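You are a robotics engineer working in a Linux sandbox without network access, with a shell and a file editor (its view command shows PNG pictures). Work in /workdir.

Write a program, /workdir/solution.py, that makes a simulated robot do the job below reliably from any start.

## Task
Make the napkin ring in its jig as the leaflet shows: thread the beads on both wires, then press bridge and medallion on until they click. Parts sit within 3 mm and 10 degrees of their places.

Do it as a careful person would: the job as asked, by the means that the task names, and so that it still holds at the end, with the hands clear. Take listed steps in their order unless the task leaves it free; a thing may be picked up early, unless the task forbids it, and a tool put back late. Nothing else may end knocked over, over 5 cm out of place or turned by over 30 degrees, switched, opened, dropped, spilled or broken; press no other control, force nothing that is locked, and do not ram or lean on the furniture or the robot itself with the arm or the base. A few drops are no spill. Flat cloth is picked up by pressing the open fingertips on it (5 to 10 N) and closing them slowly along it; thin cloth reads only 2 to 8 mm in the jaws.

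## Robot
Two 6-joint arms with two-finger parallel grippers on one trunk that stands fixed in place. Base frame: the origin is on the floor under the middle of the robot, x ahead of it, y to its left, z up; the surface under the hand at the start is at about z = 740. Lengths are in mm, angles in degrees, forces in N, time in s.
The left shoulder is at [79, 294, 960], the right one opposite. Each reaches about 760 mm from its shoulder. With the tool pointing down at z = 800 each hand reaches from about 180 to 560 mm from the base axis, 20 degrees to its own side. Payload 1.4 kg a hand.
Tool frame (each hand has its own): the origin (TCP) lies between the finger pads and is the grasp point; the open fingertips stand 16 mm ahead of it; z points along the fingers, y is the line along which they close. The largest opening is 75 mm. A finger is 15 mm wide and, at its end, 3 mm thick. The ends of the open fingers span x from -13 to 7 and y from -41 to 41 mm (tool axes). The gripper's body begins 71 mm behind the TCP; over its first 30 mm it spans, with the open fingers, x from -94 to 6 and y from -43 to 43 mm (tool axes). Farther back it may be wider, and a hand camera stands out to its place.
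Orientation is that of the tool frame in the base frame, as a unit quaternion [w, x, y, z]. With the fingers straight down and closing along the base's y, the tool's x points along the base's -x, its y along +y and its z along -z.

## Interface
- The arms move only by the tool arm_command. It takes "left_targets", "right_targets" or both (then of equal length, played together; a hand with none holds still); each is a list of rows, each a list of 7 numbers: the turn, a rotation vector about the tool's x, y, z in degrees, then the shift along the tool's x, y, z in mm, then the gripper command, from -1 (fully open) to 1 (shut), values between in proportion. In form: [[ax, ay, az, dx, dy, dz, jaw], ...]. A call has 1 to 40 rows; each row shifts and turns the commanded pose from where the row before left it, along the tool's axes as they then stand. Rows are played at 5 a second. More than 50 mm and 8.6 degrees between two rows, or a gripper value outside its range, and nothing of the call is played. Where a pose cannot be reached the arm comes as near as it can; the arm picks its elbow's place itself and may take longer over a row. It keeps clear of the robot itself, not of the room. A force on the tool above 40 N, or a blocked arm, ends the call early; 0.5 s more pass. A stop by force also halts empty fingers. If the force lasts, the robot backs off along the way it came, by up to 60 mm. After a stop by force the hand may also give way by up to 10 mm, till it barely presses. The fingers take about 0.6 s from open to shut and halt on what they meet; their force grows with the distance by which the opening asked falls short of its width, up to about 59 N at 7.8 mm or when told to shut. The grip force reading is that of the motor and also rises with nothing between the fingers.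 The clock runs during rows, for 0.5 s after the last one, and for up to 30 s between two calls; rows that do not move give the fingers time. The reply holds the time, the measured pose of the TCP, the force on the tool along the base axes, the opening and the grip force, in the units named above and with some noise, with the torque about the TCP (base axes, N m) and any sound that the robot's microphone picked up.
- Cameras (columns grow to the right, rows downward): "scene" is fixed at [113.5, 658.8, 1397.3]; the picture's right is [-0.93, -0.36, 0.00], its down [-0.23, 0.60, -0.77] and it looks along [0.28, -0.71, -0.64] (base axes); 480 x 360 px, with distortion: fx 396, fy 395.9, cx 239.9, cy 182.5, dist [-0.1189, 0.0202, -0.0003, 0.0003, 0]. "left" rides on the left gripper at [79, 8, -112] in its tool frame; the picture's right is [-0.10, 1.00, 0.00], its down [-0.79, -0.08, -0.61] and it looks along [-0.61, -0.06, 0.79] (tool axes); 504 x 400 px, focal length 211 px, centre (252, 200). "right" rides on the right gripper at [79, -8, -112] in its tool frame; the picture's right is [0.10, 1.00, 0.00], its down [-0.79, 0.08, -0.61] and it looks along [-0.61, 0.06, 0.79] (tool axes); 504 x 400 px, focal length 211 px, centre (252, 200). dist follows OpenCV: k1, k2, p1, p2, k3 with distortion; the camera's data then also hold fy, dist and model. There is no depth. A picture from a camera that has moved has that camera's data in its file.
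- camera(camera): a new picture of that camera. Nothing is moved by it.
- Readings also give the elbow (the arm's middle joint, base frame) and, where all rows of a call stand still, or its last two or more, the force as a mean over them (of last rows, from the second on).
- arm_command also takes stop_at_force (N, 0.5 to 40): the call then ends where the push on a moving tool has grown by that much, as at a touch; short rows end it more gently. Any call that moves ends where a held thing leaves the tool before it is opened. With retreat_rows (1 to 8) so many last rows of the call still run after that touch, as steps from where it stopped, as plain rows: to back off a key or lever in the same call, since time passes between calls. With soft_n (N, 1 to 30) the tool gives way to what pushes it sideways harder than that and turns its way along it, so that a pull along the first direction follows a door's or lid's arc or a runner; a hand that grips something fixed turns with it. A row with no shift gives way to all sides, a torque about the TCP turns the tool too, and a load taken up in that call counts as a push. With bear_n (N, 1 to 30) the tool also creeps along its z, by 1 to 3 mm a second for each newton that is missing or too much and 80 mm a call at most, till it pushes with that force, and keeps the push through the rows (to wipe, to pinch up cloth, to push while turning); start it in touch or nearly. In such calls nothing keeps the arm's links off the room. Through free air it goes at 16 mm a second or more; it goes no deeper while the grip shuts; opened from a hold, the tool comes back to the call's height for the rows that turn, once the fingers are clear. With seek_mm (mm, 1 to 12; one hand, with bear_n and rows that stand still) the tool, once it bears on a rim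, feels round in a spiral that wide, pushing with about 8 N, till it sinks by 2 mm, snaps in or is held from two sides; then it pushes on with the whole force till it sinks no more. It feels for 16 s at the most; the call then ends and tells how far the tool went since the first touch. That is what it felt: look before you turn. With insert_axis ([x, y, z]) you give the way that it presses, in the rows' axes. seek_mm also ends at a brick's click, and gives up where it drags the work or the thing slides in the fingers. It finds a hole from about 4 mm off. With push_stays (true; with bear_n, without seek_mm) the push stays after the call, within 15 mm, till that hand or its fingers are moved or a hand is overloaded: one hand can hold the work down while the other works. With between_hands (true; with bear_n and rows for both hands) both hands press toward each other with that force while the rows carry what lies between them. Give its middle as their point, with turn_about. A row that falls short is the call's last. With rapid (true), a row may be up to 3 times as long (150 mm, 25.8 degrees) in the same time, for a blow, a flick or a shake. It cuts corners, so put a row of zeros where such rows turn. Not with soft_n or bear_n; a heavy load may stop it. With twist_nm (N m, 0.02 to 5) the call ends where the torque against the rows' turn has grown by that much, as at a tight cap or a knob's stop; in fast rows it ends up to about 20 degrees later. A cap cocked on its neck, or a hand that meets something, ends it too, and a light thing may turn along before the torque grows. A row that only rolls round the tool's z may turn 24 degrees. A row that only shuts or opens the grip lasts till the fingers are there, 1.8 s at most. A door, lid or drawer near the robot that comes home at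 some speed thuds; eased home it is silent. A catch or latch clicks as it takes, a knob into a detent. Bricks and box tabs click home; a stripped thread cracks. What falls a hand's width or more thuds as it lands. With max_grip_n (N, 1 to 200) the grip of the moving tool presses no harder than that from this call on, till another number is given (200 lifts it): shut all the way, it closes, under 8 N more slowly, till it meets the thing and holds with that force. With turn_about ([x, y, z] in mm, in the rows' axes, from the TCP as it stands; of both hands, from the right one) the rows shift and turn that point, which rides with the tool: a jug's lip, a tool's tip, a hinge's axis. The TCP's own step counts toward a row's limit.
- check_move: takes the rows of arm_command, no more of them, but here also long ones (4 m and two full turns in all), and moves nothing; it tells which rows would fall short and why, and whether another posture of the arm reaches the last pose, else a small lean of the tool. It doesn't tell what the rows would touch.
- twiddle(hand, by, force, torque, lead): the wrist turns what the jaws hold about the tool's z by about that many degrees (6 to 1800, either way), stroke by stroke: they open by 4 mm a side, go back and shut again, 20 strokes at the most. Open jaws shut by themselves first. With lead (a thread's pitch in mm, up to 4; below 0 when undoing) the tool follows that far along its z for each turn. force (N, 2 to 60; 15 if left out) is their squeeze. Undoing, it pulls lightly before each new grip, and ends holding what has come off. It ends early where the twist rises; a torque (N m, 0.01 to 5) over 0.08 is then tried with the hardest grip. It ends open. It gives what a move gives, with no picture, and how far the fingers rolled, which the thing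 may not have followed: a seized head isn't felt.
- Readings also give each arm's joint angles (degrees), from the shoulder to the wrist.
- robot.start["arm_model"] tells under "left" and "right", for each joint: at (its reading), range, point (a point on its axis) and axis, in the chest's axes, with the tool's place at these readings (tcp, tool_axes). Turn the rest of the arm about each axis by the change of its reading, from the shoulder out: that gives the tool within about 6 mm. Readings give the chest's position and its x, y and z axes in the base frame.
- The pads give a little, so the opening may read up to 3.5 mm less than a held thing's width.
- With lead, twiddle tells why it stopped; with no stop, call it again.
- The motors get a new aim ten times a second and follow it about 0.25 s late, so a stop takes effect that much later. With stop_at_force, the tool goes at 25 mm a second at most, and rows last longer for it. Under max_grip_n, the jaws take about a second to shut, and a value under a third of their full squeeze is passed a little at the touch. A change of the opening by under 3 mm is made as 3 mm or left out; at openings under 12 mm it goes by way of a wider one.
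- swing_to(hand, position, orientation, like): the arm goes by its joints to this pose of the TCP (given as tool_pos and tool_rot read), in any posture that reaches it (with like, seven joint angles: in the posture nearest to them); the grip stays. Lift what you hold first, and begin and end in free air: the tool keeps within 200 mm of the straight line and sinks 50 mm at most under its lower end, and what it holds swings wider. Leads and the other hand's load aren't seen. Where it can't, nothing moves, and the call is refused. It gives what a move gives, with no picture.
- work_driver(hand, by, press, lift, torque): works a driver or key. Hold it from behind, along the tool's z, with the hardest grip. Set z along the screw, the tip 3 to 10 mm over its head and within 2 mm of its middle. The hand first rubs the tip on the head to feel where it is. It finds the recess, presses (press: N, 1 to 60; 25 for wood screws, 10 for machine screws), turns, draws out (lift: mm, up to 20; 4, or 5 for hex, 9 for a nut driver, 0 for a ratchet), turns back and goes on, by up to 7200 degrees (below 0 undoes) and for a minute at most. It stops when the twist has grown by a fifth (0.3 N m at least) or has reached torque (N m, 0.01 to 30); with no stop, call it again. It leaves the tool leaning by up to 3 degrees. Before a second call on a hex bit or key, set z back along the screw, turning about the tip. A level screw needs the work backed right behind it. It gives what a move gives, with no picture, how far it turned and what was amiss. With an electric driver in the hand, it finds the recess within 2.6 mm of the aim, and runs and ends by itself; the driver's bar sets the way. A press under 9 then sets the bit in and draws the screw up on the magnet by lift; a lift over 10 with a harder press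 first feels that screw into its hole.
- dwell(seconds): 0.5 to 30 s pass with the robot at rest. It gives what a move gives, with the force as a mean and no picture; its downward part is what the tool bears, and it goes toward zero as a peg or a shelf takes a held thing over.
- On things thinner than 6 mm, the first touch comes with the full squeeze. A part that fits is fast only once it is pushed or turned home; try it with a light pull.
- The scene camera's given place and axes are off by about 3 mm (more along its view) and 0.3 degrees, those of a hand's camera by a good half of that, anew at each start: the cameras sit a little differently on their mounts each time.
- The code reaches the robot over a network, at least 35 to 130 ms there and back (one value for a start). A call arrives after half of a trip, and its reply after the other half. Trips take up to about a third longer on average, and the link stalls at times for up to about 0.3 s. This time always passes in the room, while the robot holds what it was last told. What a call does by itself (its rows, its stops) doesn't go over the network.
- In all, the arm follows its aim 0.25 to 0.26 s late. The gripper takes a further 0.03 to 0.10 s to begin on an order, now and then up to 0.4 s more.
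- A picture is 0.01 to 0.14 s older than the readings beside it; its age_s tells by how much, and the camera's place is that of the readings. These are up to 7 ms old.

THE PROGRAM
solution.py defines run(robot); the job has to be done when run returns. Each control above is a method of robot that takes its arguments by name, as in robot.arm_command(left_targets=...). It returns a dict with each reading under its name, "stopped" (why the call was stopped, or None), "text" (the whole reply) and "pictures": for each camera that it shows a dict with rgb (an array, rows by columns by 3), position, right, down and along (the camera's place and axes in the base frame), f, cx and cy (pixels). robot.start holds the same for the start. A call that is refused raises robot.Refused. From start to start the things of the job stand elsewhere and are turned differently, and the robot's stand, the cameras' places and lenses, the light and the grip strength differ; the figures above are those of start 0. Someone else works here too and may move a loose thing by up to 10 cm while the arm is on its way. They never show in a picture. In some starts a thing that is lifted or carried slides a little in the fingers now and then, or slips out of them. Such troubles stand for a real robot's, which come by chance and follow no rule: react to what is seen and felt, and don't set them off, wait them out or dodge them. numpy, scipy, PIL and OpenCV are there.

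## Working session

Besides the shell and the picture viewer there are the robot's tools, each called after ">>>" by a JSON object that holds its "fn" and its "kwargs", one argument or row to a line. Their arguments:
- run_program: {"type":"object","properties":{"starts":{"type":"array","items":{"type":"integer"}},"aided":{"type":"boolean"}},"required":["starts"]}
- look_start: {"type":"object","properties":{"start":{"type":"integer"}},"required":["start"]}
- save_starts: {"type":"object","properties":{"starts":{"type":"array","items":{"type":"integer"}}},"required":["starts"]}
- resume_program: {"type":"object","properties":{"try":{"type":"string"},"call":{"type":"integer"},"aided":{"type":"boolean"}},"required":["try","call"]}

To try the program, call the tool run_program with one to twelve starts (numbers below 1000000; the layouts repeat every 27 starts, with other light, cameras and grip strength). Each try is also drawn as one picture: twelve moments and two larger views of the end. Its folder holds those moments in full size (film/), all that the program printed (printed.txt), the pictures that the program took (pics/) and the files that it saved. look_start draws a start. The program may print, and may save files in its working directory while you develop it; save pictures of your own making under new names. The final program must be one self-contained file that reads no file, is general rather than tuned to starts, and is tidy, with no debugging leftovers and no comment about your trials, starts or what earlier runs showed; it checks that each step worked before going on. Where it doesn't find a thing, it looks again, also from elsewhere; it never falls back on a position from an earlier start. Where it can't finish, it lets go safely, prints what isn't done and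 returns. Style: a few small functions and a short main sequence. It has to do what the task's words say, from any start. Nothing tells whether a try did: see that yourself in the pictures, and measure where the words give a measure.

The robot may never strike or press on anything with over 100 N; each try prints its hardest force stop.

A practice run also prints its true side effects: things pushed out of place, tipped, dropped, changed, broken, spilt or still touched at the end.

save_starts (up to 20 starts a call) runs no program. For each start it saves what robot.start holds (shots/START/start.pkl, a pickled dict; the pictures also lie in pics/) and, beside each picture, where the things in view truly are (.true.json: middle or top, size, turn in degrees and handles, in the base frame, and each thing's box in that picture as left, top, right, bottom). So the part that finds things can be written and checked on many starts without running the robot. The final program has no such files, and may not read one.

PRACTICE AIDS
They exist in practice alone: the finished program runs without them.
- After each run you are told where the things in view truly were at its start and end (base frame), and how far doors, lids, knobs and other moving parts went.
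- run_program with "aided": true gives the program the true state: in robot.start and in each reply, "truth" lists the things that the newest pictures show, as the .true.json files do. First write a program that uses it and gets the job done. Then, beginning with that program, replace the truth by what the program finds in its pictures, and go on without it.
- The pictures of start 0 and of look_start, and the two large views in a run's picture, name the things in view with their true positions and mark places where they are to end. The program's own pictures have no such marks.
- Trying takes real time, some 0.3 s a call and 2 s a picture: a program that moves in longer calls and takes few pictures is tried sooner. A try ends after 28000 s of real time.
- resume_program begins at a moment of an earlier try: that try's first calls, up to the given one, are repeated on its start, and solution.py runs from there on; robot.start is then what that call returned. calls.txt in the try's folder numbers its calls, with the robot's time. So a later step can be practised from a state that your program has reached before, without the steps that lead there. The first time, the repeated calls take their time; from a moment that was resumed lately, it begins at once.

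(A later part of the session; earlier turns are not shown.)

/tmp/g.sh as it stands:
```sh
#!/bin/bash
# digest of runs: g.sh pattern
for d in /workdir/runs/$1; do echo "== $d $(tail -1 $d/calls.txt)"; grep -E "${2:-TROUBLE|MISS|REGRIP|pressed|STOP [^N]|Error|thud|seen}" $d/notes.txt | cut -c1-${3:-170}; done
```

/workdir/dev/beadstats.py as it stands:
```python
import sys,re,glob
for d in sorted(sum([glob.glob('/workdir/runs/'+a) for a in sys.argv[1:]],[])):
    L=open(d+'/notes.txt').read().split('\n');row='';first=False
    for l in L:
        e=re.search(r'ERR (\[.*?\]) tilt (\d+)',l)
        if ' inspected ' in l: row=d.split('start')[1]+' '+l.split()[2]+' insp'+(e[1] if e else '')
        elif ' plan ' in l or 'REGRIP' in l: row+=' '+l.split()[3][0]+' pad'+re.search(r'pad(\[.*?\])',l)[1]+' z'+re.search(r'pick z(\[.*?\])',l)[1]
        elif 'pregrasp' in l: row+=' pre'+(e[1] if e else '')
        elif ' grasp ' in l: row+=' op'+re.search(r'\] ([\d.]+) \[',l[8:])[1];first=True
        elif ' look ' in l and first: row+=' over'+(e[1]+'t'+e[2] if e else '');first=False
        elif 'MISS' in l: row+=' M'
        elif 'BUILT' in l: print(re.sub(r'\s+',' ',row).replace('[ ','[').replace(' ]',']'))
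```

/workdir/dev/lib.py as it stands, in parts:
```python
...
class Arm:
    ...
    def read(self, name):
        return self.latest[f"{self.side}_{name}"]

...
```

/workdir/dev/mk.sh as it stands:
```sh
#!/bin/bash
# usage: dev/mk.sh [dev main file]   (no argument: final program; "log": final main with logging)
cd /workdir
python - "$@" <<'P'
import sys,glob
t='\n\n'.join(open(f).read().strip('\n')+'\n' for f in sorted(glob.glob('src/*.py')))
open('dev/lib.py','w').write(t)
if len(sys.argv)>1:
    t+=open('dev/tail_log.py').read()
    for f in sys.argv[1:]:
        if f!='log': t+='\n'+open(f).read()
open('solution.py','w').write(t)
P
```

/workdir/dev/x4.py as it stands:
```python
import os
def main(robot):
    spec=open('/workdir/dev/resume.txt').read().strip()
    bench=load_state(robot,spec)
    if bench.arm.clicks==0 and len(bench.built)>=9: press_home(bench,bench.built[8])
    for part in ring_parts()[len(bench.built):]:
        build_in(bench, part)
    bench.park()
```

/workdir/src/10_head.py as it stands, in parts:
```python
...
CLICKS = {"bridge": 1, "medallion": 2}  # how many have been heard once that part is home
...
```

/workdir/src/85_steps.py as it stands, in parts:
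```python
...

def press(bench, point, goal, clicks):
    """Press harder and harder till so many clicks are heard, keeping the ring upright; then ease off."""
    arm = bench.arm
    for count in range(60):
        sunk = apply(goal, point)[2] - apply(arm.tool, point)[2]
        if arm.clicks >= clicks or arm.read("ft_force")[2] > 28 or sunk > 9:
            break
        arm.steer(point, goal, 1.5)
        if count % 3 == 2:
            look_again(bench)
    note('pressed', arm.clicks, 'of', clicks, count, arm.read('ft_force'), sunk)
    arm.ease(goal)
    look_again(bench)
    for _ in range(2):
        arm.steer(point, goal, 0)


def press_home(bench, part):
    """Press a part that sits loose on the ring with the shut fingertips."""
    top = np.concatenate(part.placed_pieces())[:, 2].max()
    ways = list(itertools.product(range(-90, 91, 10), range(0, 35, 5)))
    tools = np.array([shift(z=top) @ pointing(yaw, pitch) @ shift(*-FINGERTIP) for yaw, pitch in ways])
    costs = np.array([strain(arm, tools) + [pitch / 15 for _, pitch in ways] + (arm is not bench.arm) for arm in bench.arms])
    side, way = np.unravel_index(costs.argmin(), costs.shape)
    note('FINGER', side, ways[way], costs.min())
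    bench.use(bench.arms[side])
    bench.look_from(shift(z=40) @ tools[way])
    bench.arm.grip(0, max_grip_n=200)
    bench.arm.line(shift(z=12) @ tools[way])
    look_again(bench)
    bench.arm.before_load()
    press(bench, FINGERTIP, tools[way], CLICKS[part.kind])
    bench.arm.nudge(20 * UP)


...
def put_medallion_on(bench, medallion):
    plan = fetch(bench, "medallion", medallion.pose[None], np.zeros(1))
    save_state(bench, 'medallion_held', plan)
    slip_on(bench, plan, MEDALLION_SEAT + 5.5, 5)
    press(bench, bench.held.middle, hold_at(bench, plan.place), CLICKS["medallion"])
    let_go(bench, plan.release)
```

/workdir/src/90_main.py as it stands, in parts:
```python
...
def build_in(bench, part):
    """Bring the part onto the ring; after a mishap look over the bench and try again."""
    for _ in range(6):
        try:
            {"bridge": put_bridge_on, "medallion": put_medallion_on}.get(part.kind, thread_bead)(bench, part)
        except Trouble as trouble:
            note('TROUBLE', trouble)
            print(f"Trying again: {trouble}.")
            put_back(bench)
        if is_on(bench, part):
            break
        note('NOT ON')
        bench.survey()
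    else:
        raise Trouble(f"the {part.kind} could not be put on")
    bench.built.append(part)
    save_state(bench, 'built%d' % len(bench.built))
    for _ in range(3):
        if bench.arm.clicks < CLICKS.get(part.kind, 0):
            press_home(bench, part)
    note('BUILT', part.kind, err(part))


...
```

```bash
cd /workdir; grep -v steer runs/020_start4/notes.txt | cut -c1-170
```

```text
[2/4] inspected bridge [-130.96   87.43    6.07] [ 0.98  0.21 -0.  ] ERR [-1.   1.1  0.1] tilt 90 yaw 101
[2/4] plan 5.3 left w15.5 pad[ 2.5 -3.2 13.1] pick z[-0.12 -0.02 -0.99] y[ 0.97  0.21 -0.12] q[-26  36 113  35   5  51] | put [ 0.  0. 77.] z[ 0.98 -0.   -0.19] y[ 0.19 -
[4/7] pregrasp 0.6 [ 0.59 -0.36 -0.05] ERR [-0.4  0.6  0. ] tilt 90 yaw 101
[9/13] grasp [-0.27  0.21 -0.59] 15.2 [-1.6, 0.4, 2.0]
[10/14] STATE bridge_held
[11/16]   look 0.77 [-1.76  0.26 92.68] ERR [ 0.5 -0.7 -1.3] tilt 10 yaw 90 [([475.0, 100.0, 785.0], -90.0, 0)]
[19/25]   look 0.81 [ 0.85  0.1  83.76] ERR [ 1.   0.1 -1.2] tilt 9 yaw 90 [([476.0, 100.0, 785.0], -90.0, 1)]
[19/25] MISS 0 0
[20/27]   look 0.76 [-1.13  0.92 93.65] ERR [ 0.1 -0.1 -1.4] tilt 10 yaw 90 [([475.0, 100.0, 785.0], -90.0, 0)]
[28/36]   look 0.78 [-0.8   0.04 83.91] ERR [ 0.4  0.  -1.1] tilt 10 yaw 91 [([476.0, 100.0, 785.0], -90.0, 1)]
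[28/36] MISS -1 0
[29/38]   look 0.74 [-1.92 -0.09 94.12] ERR [ 0.3 -0.1 -1.9] tilt 11 yaw 90 [([475.0, 100.0, 785.0], -90.0, 0)]
[40/50]   look 0.79 [ 2.37 -1.09 80.96] ERR [ 0.5 -1.1 -1. ] tilt 10 yaw 90 [([475.0, 100.0, 785.0], -90.0, 1)]
[41/51] opened [ 0.29 -2.56  0.02]
[42/52] backed [  0.07  -1.61 -19.29]
[44/55]    seen 0.7647058823529411 [ 0.16 -0.62 76.87] ERR [ 0.1 -0.6 -1.1] tilt 0 yaw 91 [([475.0, 100.0, 785.0], -90.0, 0)]
[44/55] STATE built9
[44/55] FINGER 0 (50, 0) 0.6767827733291736
[47/60]   look 0.73 [  0.04   0.25 101.54] [([475.0, 100.0, 785.0], -90.0, 0)]
[50/64]   look 0.72 [ 0.93  0.01 97.3 ] [([475.0, 100.0, 785.0], -90.0, 0)]
[53/68]   look 0.71 [ 0.15  0.34 93.17] [([475.0, 100.0, 785.0], -90.0, 0)]
[56/72]   look 0.71 [ 0.07  0.38 90.29] [([475.0, 100.0, 785.0], -90.0, 0)]
[59/76]   look 0.72 [-0.55  0.22 90.1 ] [([475.0, 99.0, 785.0], -90.0, 0)]
[62/80]   look 0.72 [-0.89  0.06 89.9 ] [([475.0, 99.0, 784.0], -90.0, 1)]
[65/84]   look 0.73 [-0.25  0.02 89.76] [([475.0, 99.0, 784.0], -90.0, 0)]
[67/86] arm_command STOP None ['heard: snap']
[67/86] pressed 1 of 1 20 [2.1, 2.3, 17.1] -0.4491214750779591
[68/88]   look 0.72 [ 0.35  0.12 89.24] [([475.0, 100.0, 785.0], -90.0, 0)]
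[71/91] BUILT bridge ERR [0. 0. 0.] tilt 0 yaw 90
[74/96] inspected medallion [-132.2    -5.1    12.15] [-0.  0.  1.] ERR [-0.2 -0.1  0.2] tilt 0 yaw -91
[74/96] plan 0.3 left w56.0 pad[-1.9 -0.   6.7] pick z[ 0.29 -0.18 -0.94] y[0.52 0.86 0.  ] q[-37  27 128   3  -1  -6] | put [ 0.  0. 94.] z[ 0.3  -0.17 -0.94] y[0.5  0.8
[76/99] pregrasp 0.81 [-0.12 -0.31 -0.06] ERR [-0.3 -0.4  0.1] tilt 0 yaw -91
[81/105] grasp [-0.38  0.3  -0.12] 54.7 [-0.2, 0.8, 4.5]
[82/106] STATE medallion_held
[83/108]   look 0.81 [ -0.72   0.31 112.17] ERR [ 0.3 -0.7 -0.8] tilt 1 yaw -88 [([475.0, 100.0, 785.0], -90.0, 0)]
[96/122]   look 0.81 [ 1.09 -1.18 94.93] ERR [ 0.1 -0.2 -0.1] tilt 0 yaw -88 [([475.0, 99.0, 784.0], -90.0, 0)]
[99/126]   look 0.82 [ 1.25 -1.13 94.9 ] ERR [ 0.3 -0.2 -0.1] tilt 0 yaw -88 [([475.0, 100.0, 785.0], -90.0, 0)]
[102/130]   look 0.82 [ 1.35 -0.9  94.97] ERR [ 0.4 -0.9 -1. ] tilt 0 yaw -88 [([475.0, 100.0, 785.0], -90.0, 0)]
[105/134]   look 0.82 [ 0.98 -0.59 94.87] ERR [ 1.  -0.6 -0.1] tilt 0 yaw -88 [([475.0, 100.0, 784.0], -90.0, 0)]
[108/138]   look 0.83 [ 1.12 -0.55 94.78] ERR [ 0.2 -0.6 -0.2] tilt 0 yaw -88 [([475.0, 100.0, 784.0], -90.0, 0)]
[111/142]   look 0.82 [ 1.31 -0.53 94.73] ERR [ 0.3 -0.6 -0.3] tilt 0 yaw -88 [([475.0, 100.0, 784.0], -90.0, 0)]
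[114/146]   look 0.82 [ 1.14 -0.49 94.64] ERR [ 0.2 -0.5 -0.4] tilt 0 yaw -88 [([475.0, 100.0, 784.0], -90.0, 0)]
[117/150]   look 0.83 [ 1.42 -0.66 94.6 ] ERR [ 0.5 -0.7 -0.4] tilt 0 yaw -88 [([475.0, 100.0, 784.0], -90.0, 0)]
[120/154]   look 0.82 [ 1.44 -0.57 94.58] ERR [ 0.5 -0.6 -0.4] tilt 0 yaw -88 [([475.0, 100.0, 784.0], -90.0, 0)]
[123/158]   look 0.8 [ 1.37 -0.55 94.48] ERR [ 0.4 -0.6 -0.5] tilt 0 yaw -88 [([475.0, 100.0, 784.0], -90.0, 0)]
[126/161] arm_command STOP None ['heard: snap']
[126/162]   look 0.82 [ 1.08 -0.47 93.56] ERR [ 0.1 -0.5 -0.4] tilt 0 yaw -88 [([475.0, 100.0, 784.0], -90.0, 0)]
[126/162] pressed 2 of 2 33 [-0.1, 0.5, 21.4] 0.9368950964074259
[127/164]   look 0.82 [ 2.02 -0.91 93.81] ERR [ 1.  -0.9 -0.2] tilt 1 yaw -88 [([476.0, 100.0, 785.0], -90.0, 1)]
[130/167] opened [-0.38 -0.38 -0.05]
[131/168] backed [  2.59   0.06 -17.18]
[133/171]    seen 1.0 [-0.51 -0.56 94.6 ] ERR [-0.4 -0.5  0.6] tilt 0 yaw -88 [([475.0, 100.0, 785.0], -90.0, 0)]
[133/171] STATE built10
[133/171] BUILT medallion ERR [0.  0.  0.5] tilt 0 yaw -88
```

```bash
cd /workdir && python - <<'E'
p='src/85_steps.py';s=open(p).read()
s=s.replace("def press(bench, point, goal, clicks):","def press(bench, point, goal, clicks, force):")
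s=s.replace('[2] > 28 or','[2] > force or').replace("range(60)","range(80)")
s=s.replace("def press_home(bench, part):","def press_home(bench, part, force):")
s=s.replace("CLICKS[part.kind])","CLICKS[part.kind], force)").replace('CLICKS["medallion"])','CLICKS["medallion"], 30)')
open(p,'w').write(s)
p='src/90_main.py';s=open(p).read()
s=s.replace('''    for _ in range(3):
        if bench.arm.clicks < CLICKS.get(part.kind, 0):
            press_home(bench, part)''','''    for force in (30, 35, 35):
        if bench.arm.clicks < CLICKS.get(part.kind, 0):
            press_home(bench, part, force)''')
open(p,'w').write(s)
E
dev/mk.sh log
```

```text
(no output)
```

>>> {"fn": "run_program", "kwargs": {
  "starts": [0,2,3,5],
  "aided": true
}}

```text
start 0: the program ran to its end; ended at 762 s after 571 calls; force stops 0; side effects: none; picture: runs/021_start0/film.png
truly, at the start (base frame, mm): white bead middle [303.0, -92.0, 747.0], turned 109.0 degrees; blue bead middle [286.0, 16.0, 747.0], turned 41.0 degrees; blue bead middle [300.0, 113.0, 747.0], turned -138.0 degrees; white bead middle [340.0, 193.0, 748.0], turned -85.0 degrees; white bead middle [587.0, -19.0, 747.0], turned 163.0 degrees; gold bead middle [344.0, 75.0, 745.0], turned 123.0 degrees; gold bead middle [339.0, 34.0, 745.0], turned 68.0 degrees; brass bridge middle [411.0, -13.0, 746.0], turned 130.0 degrees; jar medallion middle [510.0, -100.0, 756.0], turned -90.0 degrees; green bead middle [427.0, 176.0, 757.0], turned 180.0 degrees; green bead middle [523.0, 224.0, 757.0], turned 180.0 degrees; brass ring frame middle [475.0, 50.0, 785.0], turned -90.0 degrees; drip pan middle [548.0, -315.0, 758.0], turned 180.0 degrees; small roof middle [570.0, 403.0, 762.0],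 turned -95.0 degrees; candle cup middle [632.0, -315.0, 770.0], turned 180.0 degrees; drip pan middle [548.0, -400.0, 758.0], turned 180.0 degrees
truly, at the end (base frame, mm): white bead middle [476.0, 20.0, 793.0], turned 97.0 degrees; white bead middle [475.0, 80.0, 765.0], turned 81.0 degrees; blue bead middle [475.0, 20.0, 779.0], turned 61.0 degrees; blue bead middle [475.0, 79.0, 779.0], turned -129.0 degrees; white bead middle [475.0, 79.0, 793.0], turned 172.0 degrees; white bead middle [475.0, 21.0, 765.0], turned -179.0 degrees; gold bead middle [475.0, 20.0, 805.0], turned 74.0 degrees; brass bridge middle [475.0, 50.0, 820.0], turned 90.0 degrees; jar medallion middle [475.0, 50.0, 828.0], turned -89.0 degrees; green bead middle [427.0, 176.0, 757.0], turned 180.0 degrees; green bead middle [523.0, 224.0, 757.0], turned 180.0 degrees; drip pan middle [548.0, -315.0, 758.0], turned 180.0 degrees; drip pan middle [548.0, -400.0, 758.0], turned 180.0 degrees; small roof middle [570.0, 403.0, 762.0], turned -95.0 degrees; candle cup middle [632.0, -315.0, 770.0], turned 180.0 degrees; brass ring frame middle [475.0, 50.0, 785.0], turned -90.0 degrees

start 2: the program ran to its end; ended at 1595 s after 1059 calls; force stops 0; side effects: none; picture: runs/021_start2/film.png
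truly, at the start (base frame, mm): white bead middle [334.0, 25.0, 747.0], turned 91.0 degrees; white bead middle [348.0, -40.0, 747.0], turned 116.0 degrees; blue bead middle [626.0, -114.0, 747.0], turned -81.0 degrees; blue bead middle [405.0, -126.0, 747.0], turned -38.0 degrees; white bead middle [481.0, 25.0, 747.0], turned 91.0 degrees; white bead middle [442.0, -12.0, 747.0], turned -170.0 degrees; gold bead middle [419.0, 32.0, 747.0], turned -120.0 degrees; gold bead middle [358.0, -97.0, 745.0], turned 142.0 degrees; brass bridge middle [623.0, -62.0, 746.0], turned 27.0 degrees; jar medallion middle [535.0, -189.0, 756.0], turned 104.0 degrees; green bead middle [477.0, 76.0, 757.0], turned 180.0 degrees; brass ring frame middle [525.0, -50.0, 785.0], turned -90.0 degrees; green bead middle [573.0, 124.0, 757.0], turned 180.0 degrees; small roof middle [620.0, 303.0, 762.0], turned -95.0 degrees
truly, at the end (base frame, mm): white bead middle [525.0, -80.0, 793.0], turned 107.0 degrees; white bead middle [524.0, -21.0, 793.0], turned 104.0 degrees; blue bead middle [525.0, -80.0, 779.0], turned -65.0 degrees; blue bead middle [525.0, -21.0, 779.0], turned -78.0 degrees; white bead middle [525.0, -80.0, 765.0], turned 118.0 degrees; white bead middle [525.0, -21.0, 765.0], turned -170.0 degrees; gold bead middle [524.0, -20.0, 805.0], turned -10.0 degrees; gold bead middle [525.0, -81.0, 805.0], turned 131.0 degrees; brass bridge middle [581.0, -50.0, 748.0], turned 123.0 degrees; jar medallion middle [526.0, -51.0, 810.0], turned -91.0 degrees; green bead middle [573.0, 124.0, 757.0], turned 180.0 degrees; green bead middle [477.0, 76.0, 757.0], turned 180.0 degrees; brass ring frame middle [525.0, -50.0, 785.0], turned -90.0 degrees; leaflet middle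 [833.0, -45.0, 873.0], turned -93.0 degrees; small roof middle [620.0, 303.0, 762.0], turned -95.0 degrees; upper storey middle [735.0, 314.0, 765.0], turned -98.0 degrees
Trying again: the bridge cannot be reached.
Trying again: no medallion was found.
Trying again: no medallion was found.
Trying again: no medallion was found.
Trying again: no medallion was found.
Trying again: no medallion was found.
Traceback (most recent call last):
  File "solution.py", line 1437, in run
    try: main(Proxy(robot))
         ~~~~^^^^^^^^^^^^^^
  File "solution.py", line 1408, in main
    build_in(bench, part)
    ~~~~~~~~^^^^^^^^^^^^^
  File "solution.py", line 1393, in build_in
    raise Trouble(f"the {part.kind} could not be put on")
<run_path>.Trouble: the medallion could not be put on

start 3: the program ran to its end; ended at 694 s after 509 calls; force stops 0; side effects: none; picture: runs/021_start3/film.png
truly, at the start (base frame, mm): white bead middle [482.0, 257.0, 757.0], turned 92.0 degrees; white bead middle [608.0, 130.0, 747.0], turned 32.0 degrees; blue bead middle [532.0, 189.0, 748.0], turned -167.0 degrees; blue bead middle [330.0, -4.0, 747.0], turned 146.0 degrees; white bead middle [324.0, 186.0, 747.0], turned -37.0 degrees; white bead middle [550.0, 124.0, 747.0], turned -48.0 degrees; gold bead middle [374.0, 177.0, 745.0], turned -71.0 degrees; gold bead middle [404.0, 63.0, 745.0], turned 143.0 degrees; brass bridge middle [324.0, 69.0, 746.0], turned 48.0 degrees; jar medallion middle [564.0, -90.0, 755.0], turned -56.0 degrees; green bead middle [427.0, 226.0, 757.0], turned 180.0 degrees; green bead middle [523.0, 274.0, 757.0], turned 180.0 degrees; brass ring frame middle [475.0, 100.0, 785.0], turned -90.0 degrees; small roof middle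 [570.0, 453.0, 762.0], turned -95.0 degrees; drip pan middle [548.0, -265.0, 758.0], turned 180.0 degrees; upper storey middle [685.0, 464.0, 765.0], turned -98.0 degrees
truly, at the end (base frame, mm): white bead middle [476.0, 70.0, 793.0], turned 103.0 degrees; white bead middle [476.0, 70.0, 765.0], turned 35.0 degrees; blue bead middle [475.0, 130.0, 779.0], turned -97.0 degrees; blue bead middle [476.0, 70.0, 779.0], turned 170.0 degrees; white bead middle [475.0, 130.0, 793.0], turned -46.0 degrees; white bead middle [475.0, 130.0, 765.0], turned -53.0 degrees; gold bead middle [475.0, 130.0, 805.0], turned -44.0 degrees; gold bead middle [476.0, 70.0, 805.0], turned 174.0 degrees; brass bridge middle [475.0, 100.0, 820.0], turned 90.0 degrees; jar medallion middle [475.0, 100.0, 828.0], turned -90.0 degrees; green bead middle [427.0, 226.0, 757.0], turned 180.0 degrees; green bead middle [523.0, 274.0, 757.0], turned 180.0 degrees; drip pan middle [548.0, -350.0, 758.0], turned 180.0 degrees; drip pan middle [548.0, -265.0, 758.0], turned 180.0 degrees; drip pan middle [548.0, -435.0, 758.0], turned 180.0 degrees; brass ring frame middle [475.0, 100.0, 785.0], turned -90.0 degrees
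Trying again: the medallion is no longer where it was.

start 5: the program ran to its end; ended at 602 s after 478 calls; force stops 0; side effects: none; picture: runs/021_start5/film.png
truly, at the start (base frame, mm): white bead middle [289.0, -151.0, 747.0], turned -87.0 degrees; white bead middle [548.0, -44.0, 747.0], turned -135.0 degrees; blue bead middle [588.0, -15.0, 747.0], turned 1.0 degrees; blue bead middle [397.0, -1.0, 747.0], turned -165.0 degrees; white bead middle [390.0, -175.0, 757.0], turned -79.0 degrees; white bead middle [432.0, -99.0, 747.0], turned 65.0 degrees; gold bead middle [607.0, 53.0, 745.0], turned -171.0 degrees; gold bead middle [349.0, -48.0, 745.0], turned 60.0 degrees; brass bridge middle [286.0, 81.0, 746.0], turned -109.0 degrees; jar medallion middle [491.0, -196.0, 756.0], turned 161.0 degrees; green bead middle [427.0, 76.0, 757.0], turned 180.0 degrees; brass ring frame middle [475.0, -50.0, 785.0], turned -90.0 degrees; green bead middle [523.0, 124.0, 757.0], turned 180.0 degrees; drip pan middle [548.0, -415.0, 758.0], turned 180.0 degrees
truly, at the end (base frame, mm): white bead middle [475.0, -79.0, 765.0], turned -98.0 degrees; white bead middle [475.0, -20.0, 765.0], turned -113.0 degrees; blue bead middle [475.0, -80.0, 779.0], turned -20.0 degrees; blue bead middle [475.0, -20.0, 779.0], turned -172.0 degrees; white bead middle [476.0, -80.0, 793.0], turned -48.0 degrees; white bead middle [475.0, -20.0, 793.0], turned 106.0 degrees; gold bead middle [475.0, -20.0, 805.0], turned 162.0 degrees; gold bead middle [475.0, -79.0, 805.0], turned 53.0 degrees; brass bridge middle [475.0, -50.0, 820.0], turned 90.0 degrees; jar medallion middle [475.0, -50.0, 828.0], turned -89.0 degrees; drip pan middle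 [548.0, -415.0, 758.0], turned 180.0 degrees; small roof middle [570.0, 303.0, 762.0], turned -95.0 degrees; green bead middle [427.0, 76.0, 757.0], turned 180.0 degrees; drip pan middle [548.0, -500.0, 758.0], turned 180.0 degrees; green bead middle [523.0, 124.0, 757.0], turned 180.0 degrees; large roof middle [590.0, 475.0, 767.0], turned -86.0 degrees
```

```bash
/tmp/g.sh '021*' "TROUBLE|NOT ON|REGRIP|pressed|STOP [^N]|Error|thud" 130
```

```text
== /workdir/runs/021_start0 571 761.7 s arm_command
[134/171] REGRIP 5.2 left w17.0 pad[ 1.   0.  11.2] pick z[ 0.64 -0.   -0.77] y[-0.  1. -0.] q[-30  18 158 -33 -20 -24] | put [-17
[156/201] REGRIP 0.6 left w17.0 pad[ 1.   0.  11.2] pick z[-0.13  0.18 -0.97] y[ 0.81  0.58 -0.  ] q[-34  39 111  41  -6  21] | pu
[377/474] pressed 1 of 1 46 [-1.6, -4.6, 24.5] -0.3684198057307384
[446/561] pressed 2 of 2 38 [-1.7, -1.1, 16.8] 0.37927728739016686
== /workdir/runs/021_start2 1059 1594.9 s camera
[197/256] REGRIP 1.3 left w15.0 pad[ 2.5  0.  12. ] pick z[-0.03 -0.61 -0.79] y[ 1.   -0.05  0.  ] q[-29  42 104  14  34  57] | pu
[289/384] REGRIP 0.8 right w15.5 pad[ 2.5  3.2 12. ] pick z[ 0.56  0.3  -0.77] y[-0.48  0.88  0.  ] q[22 69 55 20 -4 -8] | put [-1
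[374/489] NOT ON
[385/510] TROUBLE the bridge cannot be reached
[406/540] pressed 0 of 1 16 [6.2, -3.6, -1.3] 10.88518932551115
[433/576] pressed 0 of 1 19 [3.2, -1.9, -0.1] 10.788328160616686
[463/616] pressed 0 of 1 22 [3.8, -3.9, -0.1] 9.63960357443969
[497/658] pressed 0 of 2 7 [-2.8, -1.1, 0.3] 9.686224833610325
[506/671] NOT ON
[543/740] TROUBLE no medallion was found
[546/746] NOT ON
[582/814] TROUBLE no medallion was found
[585/820] NOT ON
[621/888] TROUBLE no medallion was found
[624/894] NOT ON
[660/962] TROUBLE no medallion was found
[663/968] NOT ON
[699/1036] TROUBLE no medallion was found
[702/1042] NOT ON
== /workdir/runs/021_start3 509 693.9 s arm_command
[71/96] REGRIP 1.7 left w17.0 pad[ 2.5  0.  12. ] pick z[-0.03 -0.66 -0.75] y[ 1.   -0.04  0.  ] q[-5 57 75 44 40 88] | put [-170.
[317/401] pressed 1 of 1 34 [-1.0, 2.4, 24.5] 5.216473125263491
[327/415] TROUBLE the medallion is no longer where it was
[331/422] NOT ON
[387/499] pressed 2 of 2 21 [-0.5, 0.2, 10.2] 0.5604622694911967
== /workdir/runs/021_start5 478 602.4 s arm_command
[336/422] pressed 1 of 1 57 [-0.8, 0.7, 20.9] -0.1804107070165344
[374/468] pressed 2 of 2 7 [1.8, -0.3, 13.6] 0.650322771091254
```

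```bash
cd /workdir; f=runs/021_start2/notes.txt; grep -v steer $f | awk -F'[/[]' '$2>=304 && $2<=392' | cut -c1-215 | sed 's/(\[525.0, -50.0, 785.0\], -90.0, 0)/F0/'; python dev/beadstats.py '021*' | awk '{print}' | sed -E 's/insp\[[^]]*\] //' | cut -c1-150
```

```text
[304/402] backed [ -0.59   0.03 -18.91]
[307/407] inspected bridge [-170.66   29.03    7.14] [ 0.72 -0.7  -0.01] ERR [-0.5 -0.1  1.1] tilt 90 yaw 46
[307/407] plan 2.5 right w15.5 pad[-3.5  3.2 10.2] pick z[-0.03 -0.02 -1.  ] y[-0.72  0.7   0.01] q[43 57 72 56 -1 -7] | put [ 0.  0. 77.] z[ 1.    0.   -0.07] y[-0.07  0.   -1.  ] q[ 45  64 108 -72  45 -88]
[309/410] pregrasp 0.75 [-0.48 -0.3  -0.29] ERR [-1.  -0.3  0.8] tilt 90 yaw 46
[315/417] grasp [0.76 1.02 0.14] 15.2 [-1.8, -1.6, 3.7]
[316/418] STATE bridge_held
[317/420]   look 0.64 [-0.92 -1.89 92.99] ERR [-2.7 -0.9 -1. ] tilt 6 yaw 93 [F0]
[326/430]   look 0.63 [ 0.62  0.18 82.58] ERR [-2.2 -0.8 -1.4] tilt 4 yaw 93 [F0]
[326/430] MISS 0 0
[327/432]   look 0.71 [-1.48 -1.24 92.15] ERR [-3.3 -1.2 -0.9] tilt 5 yaw 93 [F0]
[335/441]   look 0.61 [ 0.01 -0.64 82.65] ERR [-2.8 -0.6 -1.4] tilt 5 yaw 92 [F0]
[335/441] MISS -1 0
[336/443]   look 0.65 [-1.23 -1.45 93.37] ERR [-3.  -1.4 -0.6] tilt 6 yaw 92 [F0]
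[346/454]   look 0.65 [ 2.39  2.09 82.15] ERR [-2.5 -0.9 -1.9] tilt 4 yaw 93 [F0]
[346/454] MISS 1 0
[347/456]   look 0.63 [-0.63 -0.58 93.7 ] ERR [-3.4 -1.6 -0.3] tilt 5 yaw 93 [F0]
[356/466]   look 0.66 [-2.96 -2.62 82.3 ] ERR [-2.8 -1.6 -0.7] tilt 5 yaw 93 [([525.0, -50.0, 785.0], -90.0, 1)]
[356/466] MISS -2 0
[357/468]   look 0.68 [-1.53 -0.69 93.48] ERR [-3.3 -0.7 -0.5] tilt 5 yaw 93 [F0]
[368/480]   look 0.65 [ 4.3   2.05 81.91] ERR [-2.5 -1.  -2.1] tilt 5 yaw 92 [F0]
[369/481] opened [ 0.57  1.91 -0.19]
[370/482] backed [  0.93   2.83 -20.35]
[372/485]    seen 0.016666666666666666 [-0.62  0.   76.47] ERR [-56.6  -0.   71.5] tilt 0 yaw 123 [F0]
[373/487]    seen 0.015151515151515152 [-0.29  0.   76.69] ERR [-56.3  -0.   71.7] tilt 0 yaw 123 [F0]
[374/489]    seen 0.0 [ 0.  0. 77.] ERR [-56.   0.  72.] tilt 0 yaw 123 [F0]
[374/489] NOT ON
[383/506] parts [('medallion', array([  10., -139.,   22.])), ('bridge', array([55.,  1.,  5.])), ('green', array([-48., 126.,  17.])), ('green', array([ 48., 175.,  17.]))] [  0.05 215.1 ]
[385/510] inspected bridge [54.51  0.76  6.5 ] [ 0.01 -0.04  1.  ] ERR [-1.5  0.6  1.5] tilt 0 yaw 123
[385/510] TROUBLE the bridge cannot be reached
[386/512]    seen 0.07017543859649122 [-0.72 -0.04 76.3 ] ERR [-56.7   0.   71.3] tilt 0 yaw 123 [F0]
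[387/514]    seen 0.4166666666666667 [ 1.32  0.16 76.66] ERR [-54.7   0.1  71.7] tilt 0 yaw 123 [F0]
[387/514] STATE built9
[387/514] FINGER 0 (-40, 30) 2.3187490742808508
[390/519]   look 0.84 [-0.45  0.96 99.7 ] [F0]
0 white l pad[2.5 0. 12.] z[0.43 -0.25 -0.87] pre[0.6 0.3 -0.8] op14.8 over[-0.5 0.5 0.2]t0
0 white l pad[2.5 0. 12.] z[0.32 -0.56 -0.77] pre[0.2 -0.6 -0.9] op16.0 over[0.4 -0. -1.4]t0
0 blue l pad[-1. 0. 11.2] z[0.2 -0.17 -0.97] pre[-1. -0.3 -0.2] op15.8 over[-0. -0. -0.2]t1
0 blue l pad[1. 0. 11.2] z[0.17 -0.3 -0.94] pre[-0.1 -0.1 -0.2] op15.6 over[0.6 -0.6 -0.4]t1
0 white l pad[1. 0. 11.2] z[0.22 -0.13 -0.97] pre[-0.5 -0.2 -0.3] op14.8 over[-0.8 0.4 -0.4]t0
0 white r pad[1. 0. 12.] z[0.26 0.22 -0.94] pre[-0.6 -0.1 -0.3] op14.8 over[-0.8 0.2 -0.]t15 M
0 gold l pad[2.5 0. 12.] z[0.2 -0.17 -0.97] pre[0.2 0.2 0.3] op12.9 over[-0.8 0.5 -0.2]t0
0 gold l pad[2.5 0. 12.] z[0.17 -0.2 -0.97] pre[-0.1 0.5 0.4] op13.1 over[0.1 -0.3 -0.3]t3
0 bridge r pad[-1. 3.2 12.] z[-0.01 -0. -1.] pre[0.4 0.6 0.4] op15.4 over[-1.3 1.2 -0.8]t4
0 medallion r pad[-2.4 -0. 8.2] z[0.5 0.29 -0.82] pre[0.1 -0.1 -0.2] op54.3 over[-0.7 -0.1 -0.]t0
2 white l pad[2.5 0. 12.] z[0.49 -0.41 -0.77] pre[-0.2 0.2 -0.5] op16.0 over[-0.5 0.8 -0.2]t1
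2 white l pad[2.5 0. 12.] z[0.2 -0.54 -0.82] pre[0. 0.4 -0.5] op14.8 over[0.5 -0.5 -0.9]t10
2 blue r pad[1. 0. 12.] z[0.17 0.47 -0.87] pre[-0.2 -0.3 -0.1] op15.2 over[-0.3 -0.3 -0.]t1
2 blue r pad[2.5 0. 12.] z[0.6 0.22 -0.77] pre[-0.5 0.4 -0.6] op15.6 over[-0.6 -0.3 -0.8]t0
2 white r pad[2.5 0. 11.2] z[0.44 0.37 -0.82] pre[-0.3 0.4 -0.3] op15.2 over[-0.3 0.3 -0.5]t1
2 white l pad[1. 0. 12.] z[0.41 -0.49 -0.77] pre[-0.8 -0.3 -0.1] op16.0 over[0.5 -0.4 -0.3]t1
2 gold l pad[2.5 0. 12.7] z[0.32 -0.38 -0.87] pre[-0.4 0.1 0.3] op13.6 over[0.5 -0.3 -0.2]t180
2 gold r pad[2.5 0. 12.7] z[0.38 0.32 -0.87] pre[-0.6 -0.6 0.4] op13.6 over[0.5 0.1 -0.5]t1
2 bridge insp[-1.5 0.6 1.5]
3 white l pad[1. 0. 11.2] z[0.32 -0.12 -0.94] pre[-0.6 0.6 -0.4] op14.9 over[-0.2 0.4 0.2]t1
3 white l pad[2.5 0. 12.] z[0.6 -0.22 -0.77] pre[0.1 0.1 -0.9] op15.8 over[0. 0.5 -0.9]t3
3 blue l pad[1. 0. 10.2] z[0.17 -0.03 -0.98] pre[-0. -0.2 0.3] op15.5 over[0.7 -0.8 -0.1]t180
3 blue l pad[1. 0. 11.2] z[0.22 -0.26 -0.94] pre[-0. -0.3 -0.] op15.2 over[-0.3 0.1 0.1]t1
3 white l pad[-1. 0. 10.2] z[0.08 -0.03 -1.] pre[-0. 0.5 -0.2] op14.9 over[-0.2 0.2 -0.]t14
3 white l pad[1. 0. 11.2] z[0.26 -0.22 -0.94] pre[-0.3 0.5 -0.2] op15.8 over[-0.4 -0.6 -0.2]t0
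3 gold l pad[2.5 0. 12.] z[0.17 -0.2 -0.97] pre[-0. 0.5 0.7] op13.0 over[0.4 -0.6 -0.1]t1
3 gold l pad[2.5 0. 12.] z[0.17 -0.2 -0.97] pre[0.1 0.8 0.5] op13.6 over[-0.6 0.7 -0.1]t0
3 bridge r pad[-1. 3.2 11.2] z[0.12 0.16 -0.98] pre[-0.4 0.1 1.2] op15.2 over[-2.7 0.3 -1.2]t5
3 medallion r pad[-2.9 0. 9.6] z[0.21 0.36 -0.91] pre[1.2 0.5 -1.] op54.2 over[-0.4 0.5 -0.5]t1
5 white r pad[1. 0. 11.2] z[0.3 0.17 -0.94] pre[-0.4 -0.4 -0.4] op15.4 over[-0.7 -0. 0.4]t0
5 white r pad[1. 0. 11.2] z[0.2 0.17 -0.97] pre[-0.2 -0.5 -0.2] op15.5 over[0.3 0.3 -0.]t0
5 blue r pad[1. 0. 11.2] z[0.22 0.26 -0.94] pre[0.1 -0.8 -0.2] op15.5 over[-0.2 0.2 0.1]t0
5 blue r pad[2.5 0. 12.] z[0.41 0.49 -0.77] pre[0.5 0.8 -0.4] op15.8 over[-0.7 -1.2 -0.7]t1
5 white r pad[1. 0. 12.7] z[0.64 -0. -0.77] pre[-0.6 0.2 -0.4] op14.8 over[-1.2 -1. -0.7]t0
5 white r pad[1. 0. 11.2] z[0.26 -0. -0.97] pre[-0. -0.7 -0.3] op15.5 over[-0.5 -0.5 -0.1]t0
5 gold l pad[2.5 0. 12.7] z[0.56 -0.1 -0.82] pre[-2.1 1.1 0.1] op12.9 over[-1. 1.6 -0.5]t1 M
5 gold r pad[2.5 0. 12.] z[0.13 0.11 -0.98] pre[-0. -0.2 -0.] op13.0 over[-0.4 -0.6 -0.8]t1
5 bridge l pad[-3.5 -3.2 10.2] z[-0.01 -0.02 -1.] pre[0.1 0.1 0.7] op15.3 over[-1.4 -1.1 -1.3]t4
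5 medallion r pad[-1.6 -0. 6.6] z[0.2 -0.16 -0.97] pre[0.2 0.1 -0.3] op54.7 over[0.6 0.4 -0.2]t1
```

```bash
cd /workdir; f=runs/021_start3/notes.txt; grep -v steer $f | awk -F'[/[]' '$2>=320 && $2<=352' | cut -c1-200; f=runs/021_start5/notes.txt; grep -E "steer" $f | awk -F'[/[]' '$2>=300 && $2<=322' | sed -E 's/ +/ /g' | cut -c1-100
```

```text
[321/406] BUILT bridge ERR [-5.  0.  0.] tilt 4 yaw 90
[324/411] inspected medallion [  92.98 -190.51   19.34] [ 0.55 -0.01  0.84] ERR [ 0.7 -0.5 -0.7] tilt 34 yaw -56
[324/411] plan 1.3 left w56.0 pad[-1.3 -0.   9.3] pick z[ 0.54 -0.33 -0.77] y[ 0.3   0.93 -0.19] q[-39  68  54  16  -5 -23] | put [ 0.  0. 94.] z[ 0.47 -0.81 -0.34] y[0.87 0.5  0.  ] q[-13  29 136 -49
[327/415] pregrasp 0.1 [0.52 0.84 0.19] ERR [ 1.2  0.4 -0.5] tilt 34 yaw -56
[327/415] TROUBLE the medallion is no longer where it was
[329/418]    seen 0.0 [ 0.   0.  94.5] ERR [-89.  190.   73.5] tilt 34 yaw -56 [([475.0, 100.0, 785.0], -90.0, 0)]
[330/420]    seen 0.031746031746031744 [ 0.02 -0.18 94.7 ] ERR [-89.  189.8  73.7] tilt 34 yaw -56 [([475.0, 100.0, 785.0], -90.0, 0)]
[331/422]    seen 0.0 [ 0.   0.  94.5] ERR [-89.  190.   73.5] tilt 34 yaw -56 [([475.0, 100.0, 785.0], -90.0, 0)]
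[331/422] NOT ON
[340/439] parts [('medallion', array([  93., -189.,   19.])), ('green', array([ 48., 175.,  17.])), ('green', array([-48., 126.,  17.]))] [  0.07 195.57]
[342/443] inspected medallion [  93.51 -189.61   19.14] [0.55 0.   0.84] ERR [ 1.2  0.4 -0.9] tilt 34 yaw -56
[342/443] plan 1.3 right w56.0 pad[-2.9  0.   9.6] pick z[ 0.21  0.36 -0.91] y[-0.4   0.88  0.26] q[ 17  62  60  34 -18   0] | put [ 0.  0. 94.] z[ 0.75 -0.13 -0.64] y[0.17 0.98 0.  ] q[55 53 65 30 42
[344/446] pregrasp 0.9 [-0.05  0.11 -0.13] ERR [ 1.2  0.5 -1. ] tilt 34 yaw -56
[300/373] steer 1.5 [ 0.06 -0.6 89.59] [ 0.15 -0.09 0.19] [0.1, 0.4, 7.7]
[301/375] steer 0.9 [ 0.64 -2.03 89.32] [0.29 0.02 0.31] [1.2, -0.4, 9.0]
[302/376] steer 0.0 [ 1.44 -0.37 89.13] [0.33 0.36 0.06] [-3.6, 2.2, 6.9]
[303/377] steer 0.4 [ 1.29 -0.62 89.24] [ 0.14 0.04 -0.09] [1.3, -1.5, 9.3]
[304/379] steer 0.2 [ 1. -1.21 89.55] [ 0.34 0.22 -0.09] [1.1, 0.0, 9.1]
[305/380] steer 0.3 [ 0.81 -1.07 89.75] [ 0.34 0.22 -0.09] [-1.3, 0.7, 7.1]
[306/381] steer 0.6 [-0.19 -0.87 89.24] [ 0.25 0.25 -0.22] [-4.1, 2.1, 6.5]
[307/383] steer 1.0 [ 0.64 -1.22 89.47] [ 0.36 0.01 -0. ] [2.9, -1.7, 11.7]
[308/384] steer 0.6 [ 0.51 -1.89 89.34] [ 0.6 0.28 -0.11] [-1.5, 1.6, 9.9]
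[309/385] steer 0.0 [ 1.01 -0.71 89.66] [ 0.18 0.19 -0.05] [-1.8, 1.0, 8.0]
[310/387] steer 0.6 [ 0.78 -0.84 89.62] [0.24 0.11 0.35] [-2.1, 2.4, 8.2]
[311/388] steer 0.9 [ 0.54 -0.95 89.42] [0.2 0. 0.36] [2.2, -2.0, 10.9]
[312/389] steer 1.0 [ 0.07 -1.2 89.03] [0.31 0.17 0.1 ] [-0.3, 0.7, 10.4]
[313/391] steer 1.0 [ 0.79 -0.17 89.28] [0.46 0.38 0.07] [-2.4, 1.8, 11.7]
[314/392] steer 1.4 [ 0.65 -0.71 88.97] [ 0.17 0.07 -0.23] [-2.3, 2.5, 11.9]
[315/393] steer 1.1 [ 1.93 -0.04 88.88] [-0.02 0.28 -0.15] [-0.6, 1.4, 13.5]
[316/395] steer 0.3 [ 1.02 -1.39 89.21] [ 0.08 0.42 -0.11] [0.3, -1.3, 15.9]
[317/396] steer 0.1 [ 0.34 -0.47 89.49] [ 0.3 0.73 -0.07] [-2.2, 1.9, 11.6]
[318/397] steer 1.5 [ 0.73 -0.1 89.2 ] [-0.16 0.15 -0. ] [-0.8, 0.2, 14.2]
[319/399] steer 0.7 [ 0.88 -0.79 89.22] [ 0.09 0.01 -0.06] [1.0, -0.9, 14.8]
[320/400] steer 0.8 [ 0.31 -0.99 88.91] [ 0.44 0.27 -0.11] [-1.0, 0.9, 15.0]
[321/401] steer 1.0 [ 0.75 -0.77 88.61] [0.41 0.05 0.25] [-2.2, 0.9, 15.5]
[322/403] steer 0.2 [ 1.06 -1.23 88.76] [0.34 0.33 0.25] [-2.5, 1.5, 16.5]
```

```bash
cd /workdir; f=runs/021_start3/notes.txt; cat $f | awk -F'[/[]' '$2>=281 && $2<=321' | grep -vE "steer" | sed -E 's/ +/ /g' | cut -c1-150;  cat $f | awk -F'[/[]' '$2>=311 && $2<=321' | grep -E "steer" | sed -E 's/ +/ /g' | cut -c1-150
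```

```text
[283/356] look 0.69 [ -0.01 -1.34 102.1 ] [([475.0, 100.0, 785.0], -90.0, 0)]
[286/360] look 0.69 [ 0.27 -0.27 97.79] [([475.0, 100.0, 785.0], -90.0, 0)]
[289/364] look 0.7 [ 1.37 -0.14 94.04] [([475.0, 100.0, 785.0], -90.0, 0)]
[292/368] look 0.72 [-0.49 0.92 88.52] [([477.0, 100.0, 785.0], -90.0, 3)]
[295/372] look 0.7 [ 0.17 0.41 86.27] [([477.0, 100.0, 785.0], -90.0, 5)]
[298/376] look 0.71 [-0.95 0. 84.44] [([477.0, 100.0, 785.0], -90.0, 4)]
[301/380] look 0.7 [-0.73 -0.15 84.52] [([477.0, 99.0, 785.0], -90.0, 4)]
[304/384] look 0.69 [-1.05 -0.24 84.33] [([477.0, 99.0, 785.0], -90.0, 4)]
[307/388] look 0.69 [-1.11 -0.18 84.27] [([477.0, 99.0, 785.0], -90.0, 4)]
[310/392] look 0.7 [-0.98 -0.2 84.15] [([477.0, 99.0, 785.0], -90.0, 4)]
[313/396] look 0.69 [-1.23 -0.2 84.06] [([477.0, 99.0, 784.0], -90.0, 4)]
[316/400] look 0.69 [-0.22 -0.29 83.87] [([478.0, 99.0, 785.0], -90.0, 5)]
[317/401] arm_command STOP None ['heard: snap']
[317/401] pressed 1 of 1 34 [-1.0, 2.4, 24.5] 5.216473125263491
[318/403] look 0.7 [ 1. 0.71 88.51] [([477.0, 100.0, 785.0], -90.0, 4)]
[321/406] BUILT bridge ERR [-5. 0. 0.] tilt 4 yaw 90
[311/393] steer 1.1 [-1.14 -0.21 84.09] [ 0.13 -0.3 0.04] [-0.3, 2.6, 18.5]
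[312/394] steer 0.9 [-1.14 -0.11 83.7 ] [-0.08 -0.14 0.15] [-3.7, 3.4, 18.8]
[313/395] steer 0.9 [-1.14 0.08 83.72] [-0.07 -0.14 0.15] [-1.3, 2.2, 19.3]
[314/397] steer 0.8 [-1.03 -0.2 84.16] [ 0.11 -0.12 0.06] [-3.2, 3.5, 18.4]
[315/398] steer 1.0 [-0.79 -0.14 83.82] [ 0.11 -0.12 0.06] [-3.5, 2.5, 20.2]
[316/399] steer 1.4 [-0.46 -0.34 83.49] [ 0.21 -0.33 0.06] [-2.4, 3.9, 21.6]
[317/401] steer 1.5 [-1.13 0.08 82.78] [ 0.28 -0.6 0.12] [-1.0, 2.4, 24.5]
[319/404] steer 0.0 [ 1.36 0.77 88.67] [ 0.03 -0.21 0.35] [2.0, -0.5, -0.1]
[320/405] steer 0.0 [-1.04 0.89 87.25] [ 0.07 -0.06 -0. ] [4.2, -1.9, -0.2]
```

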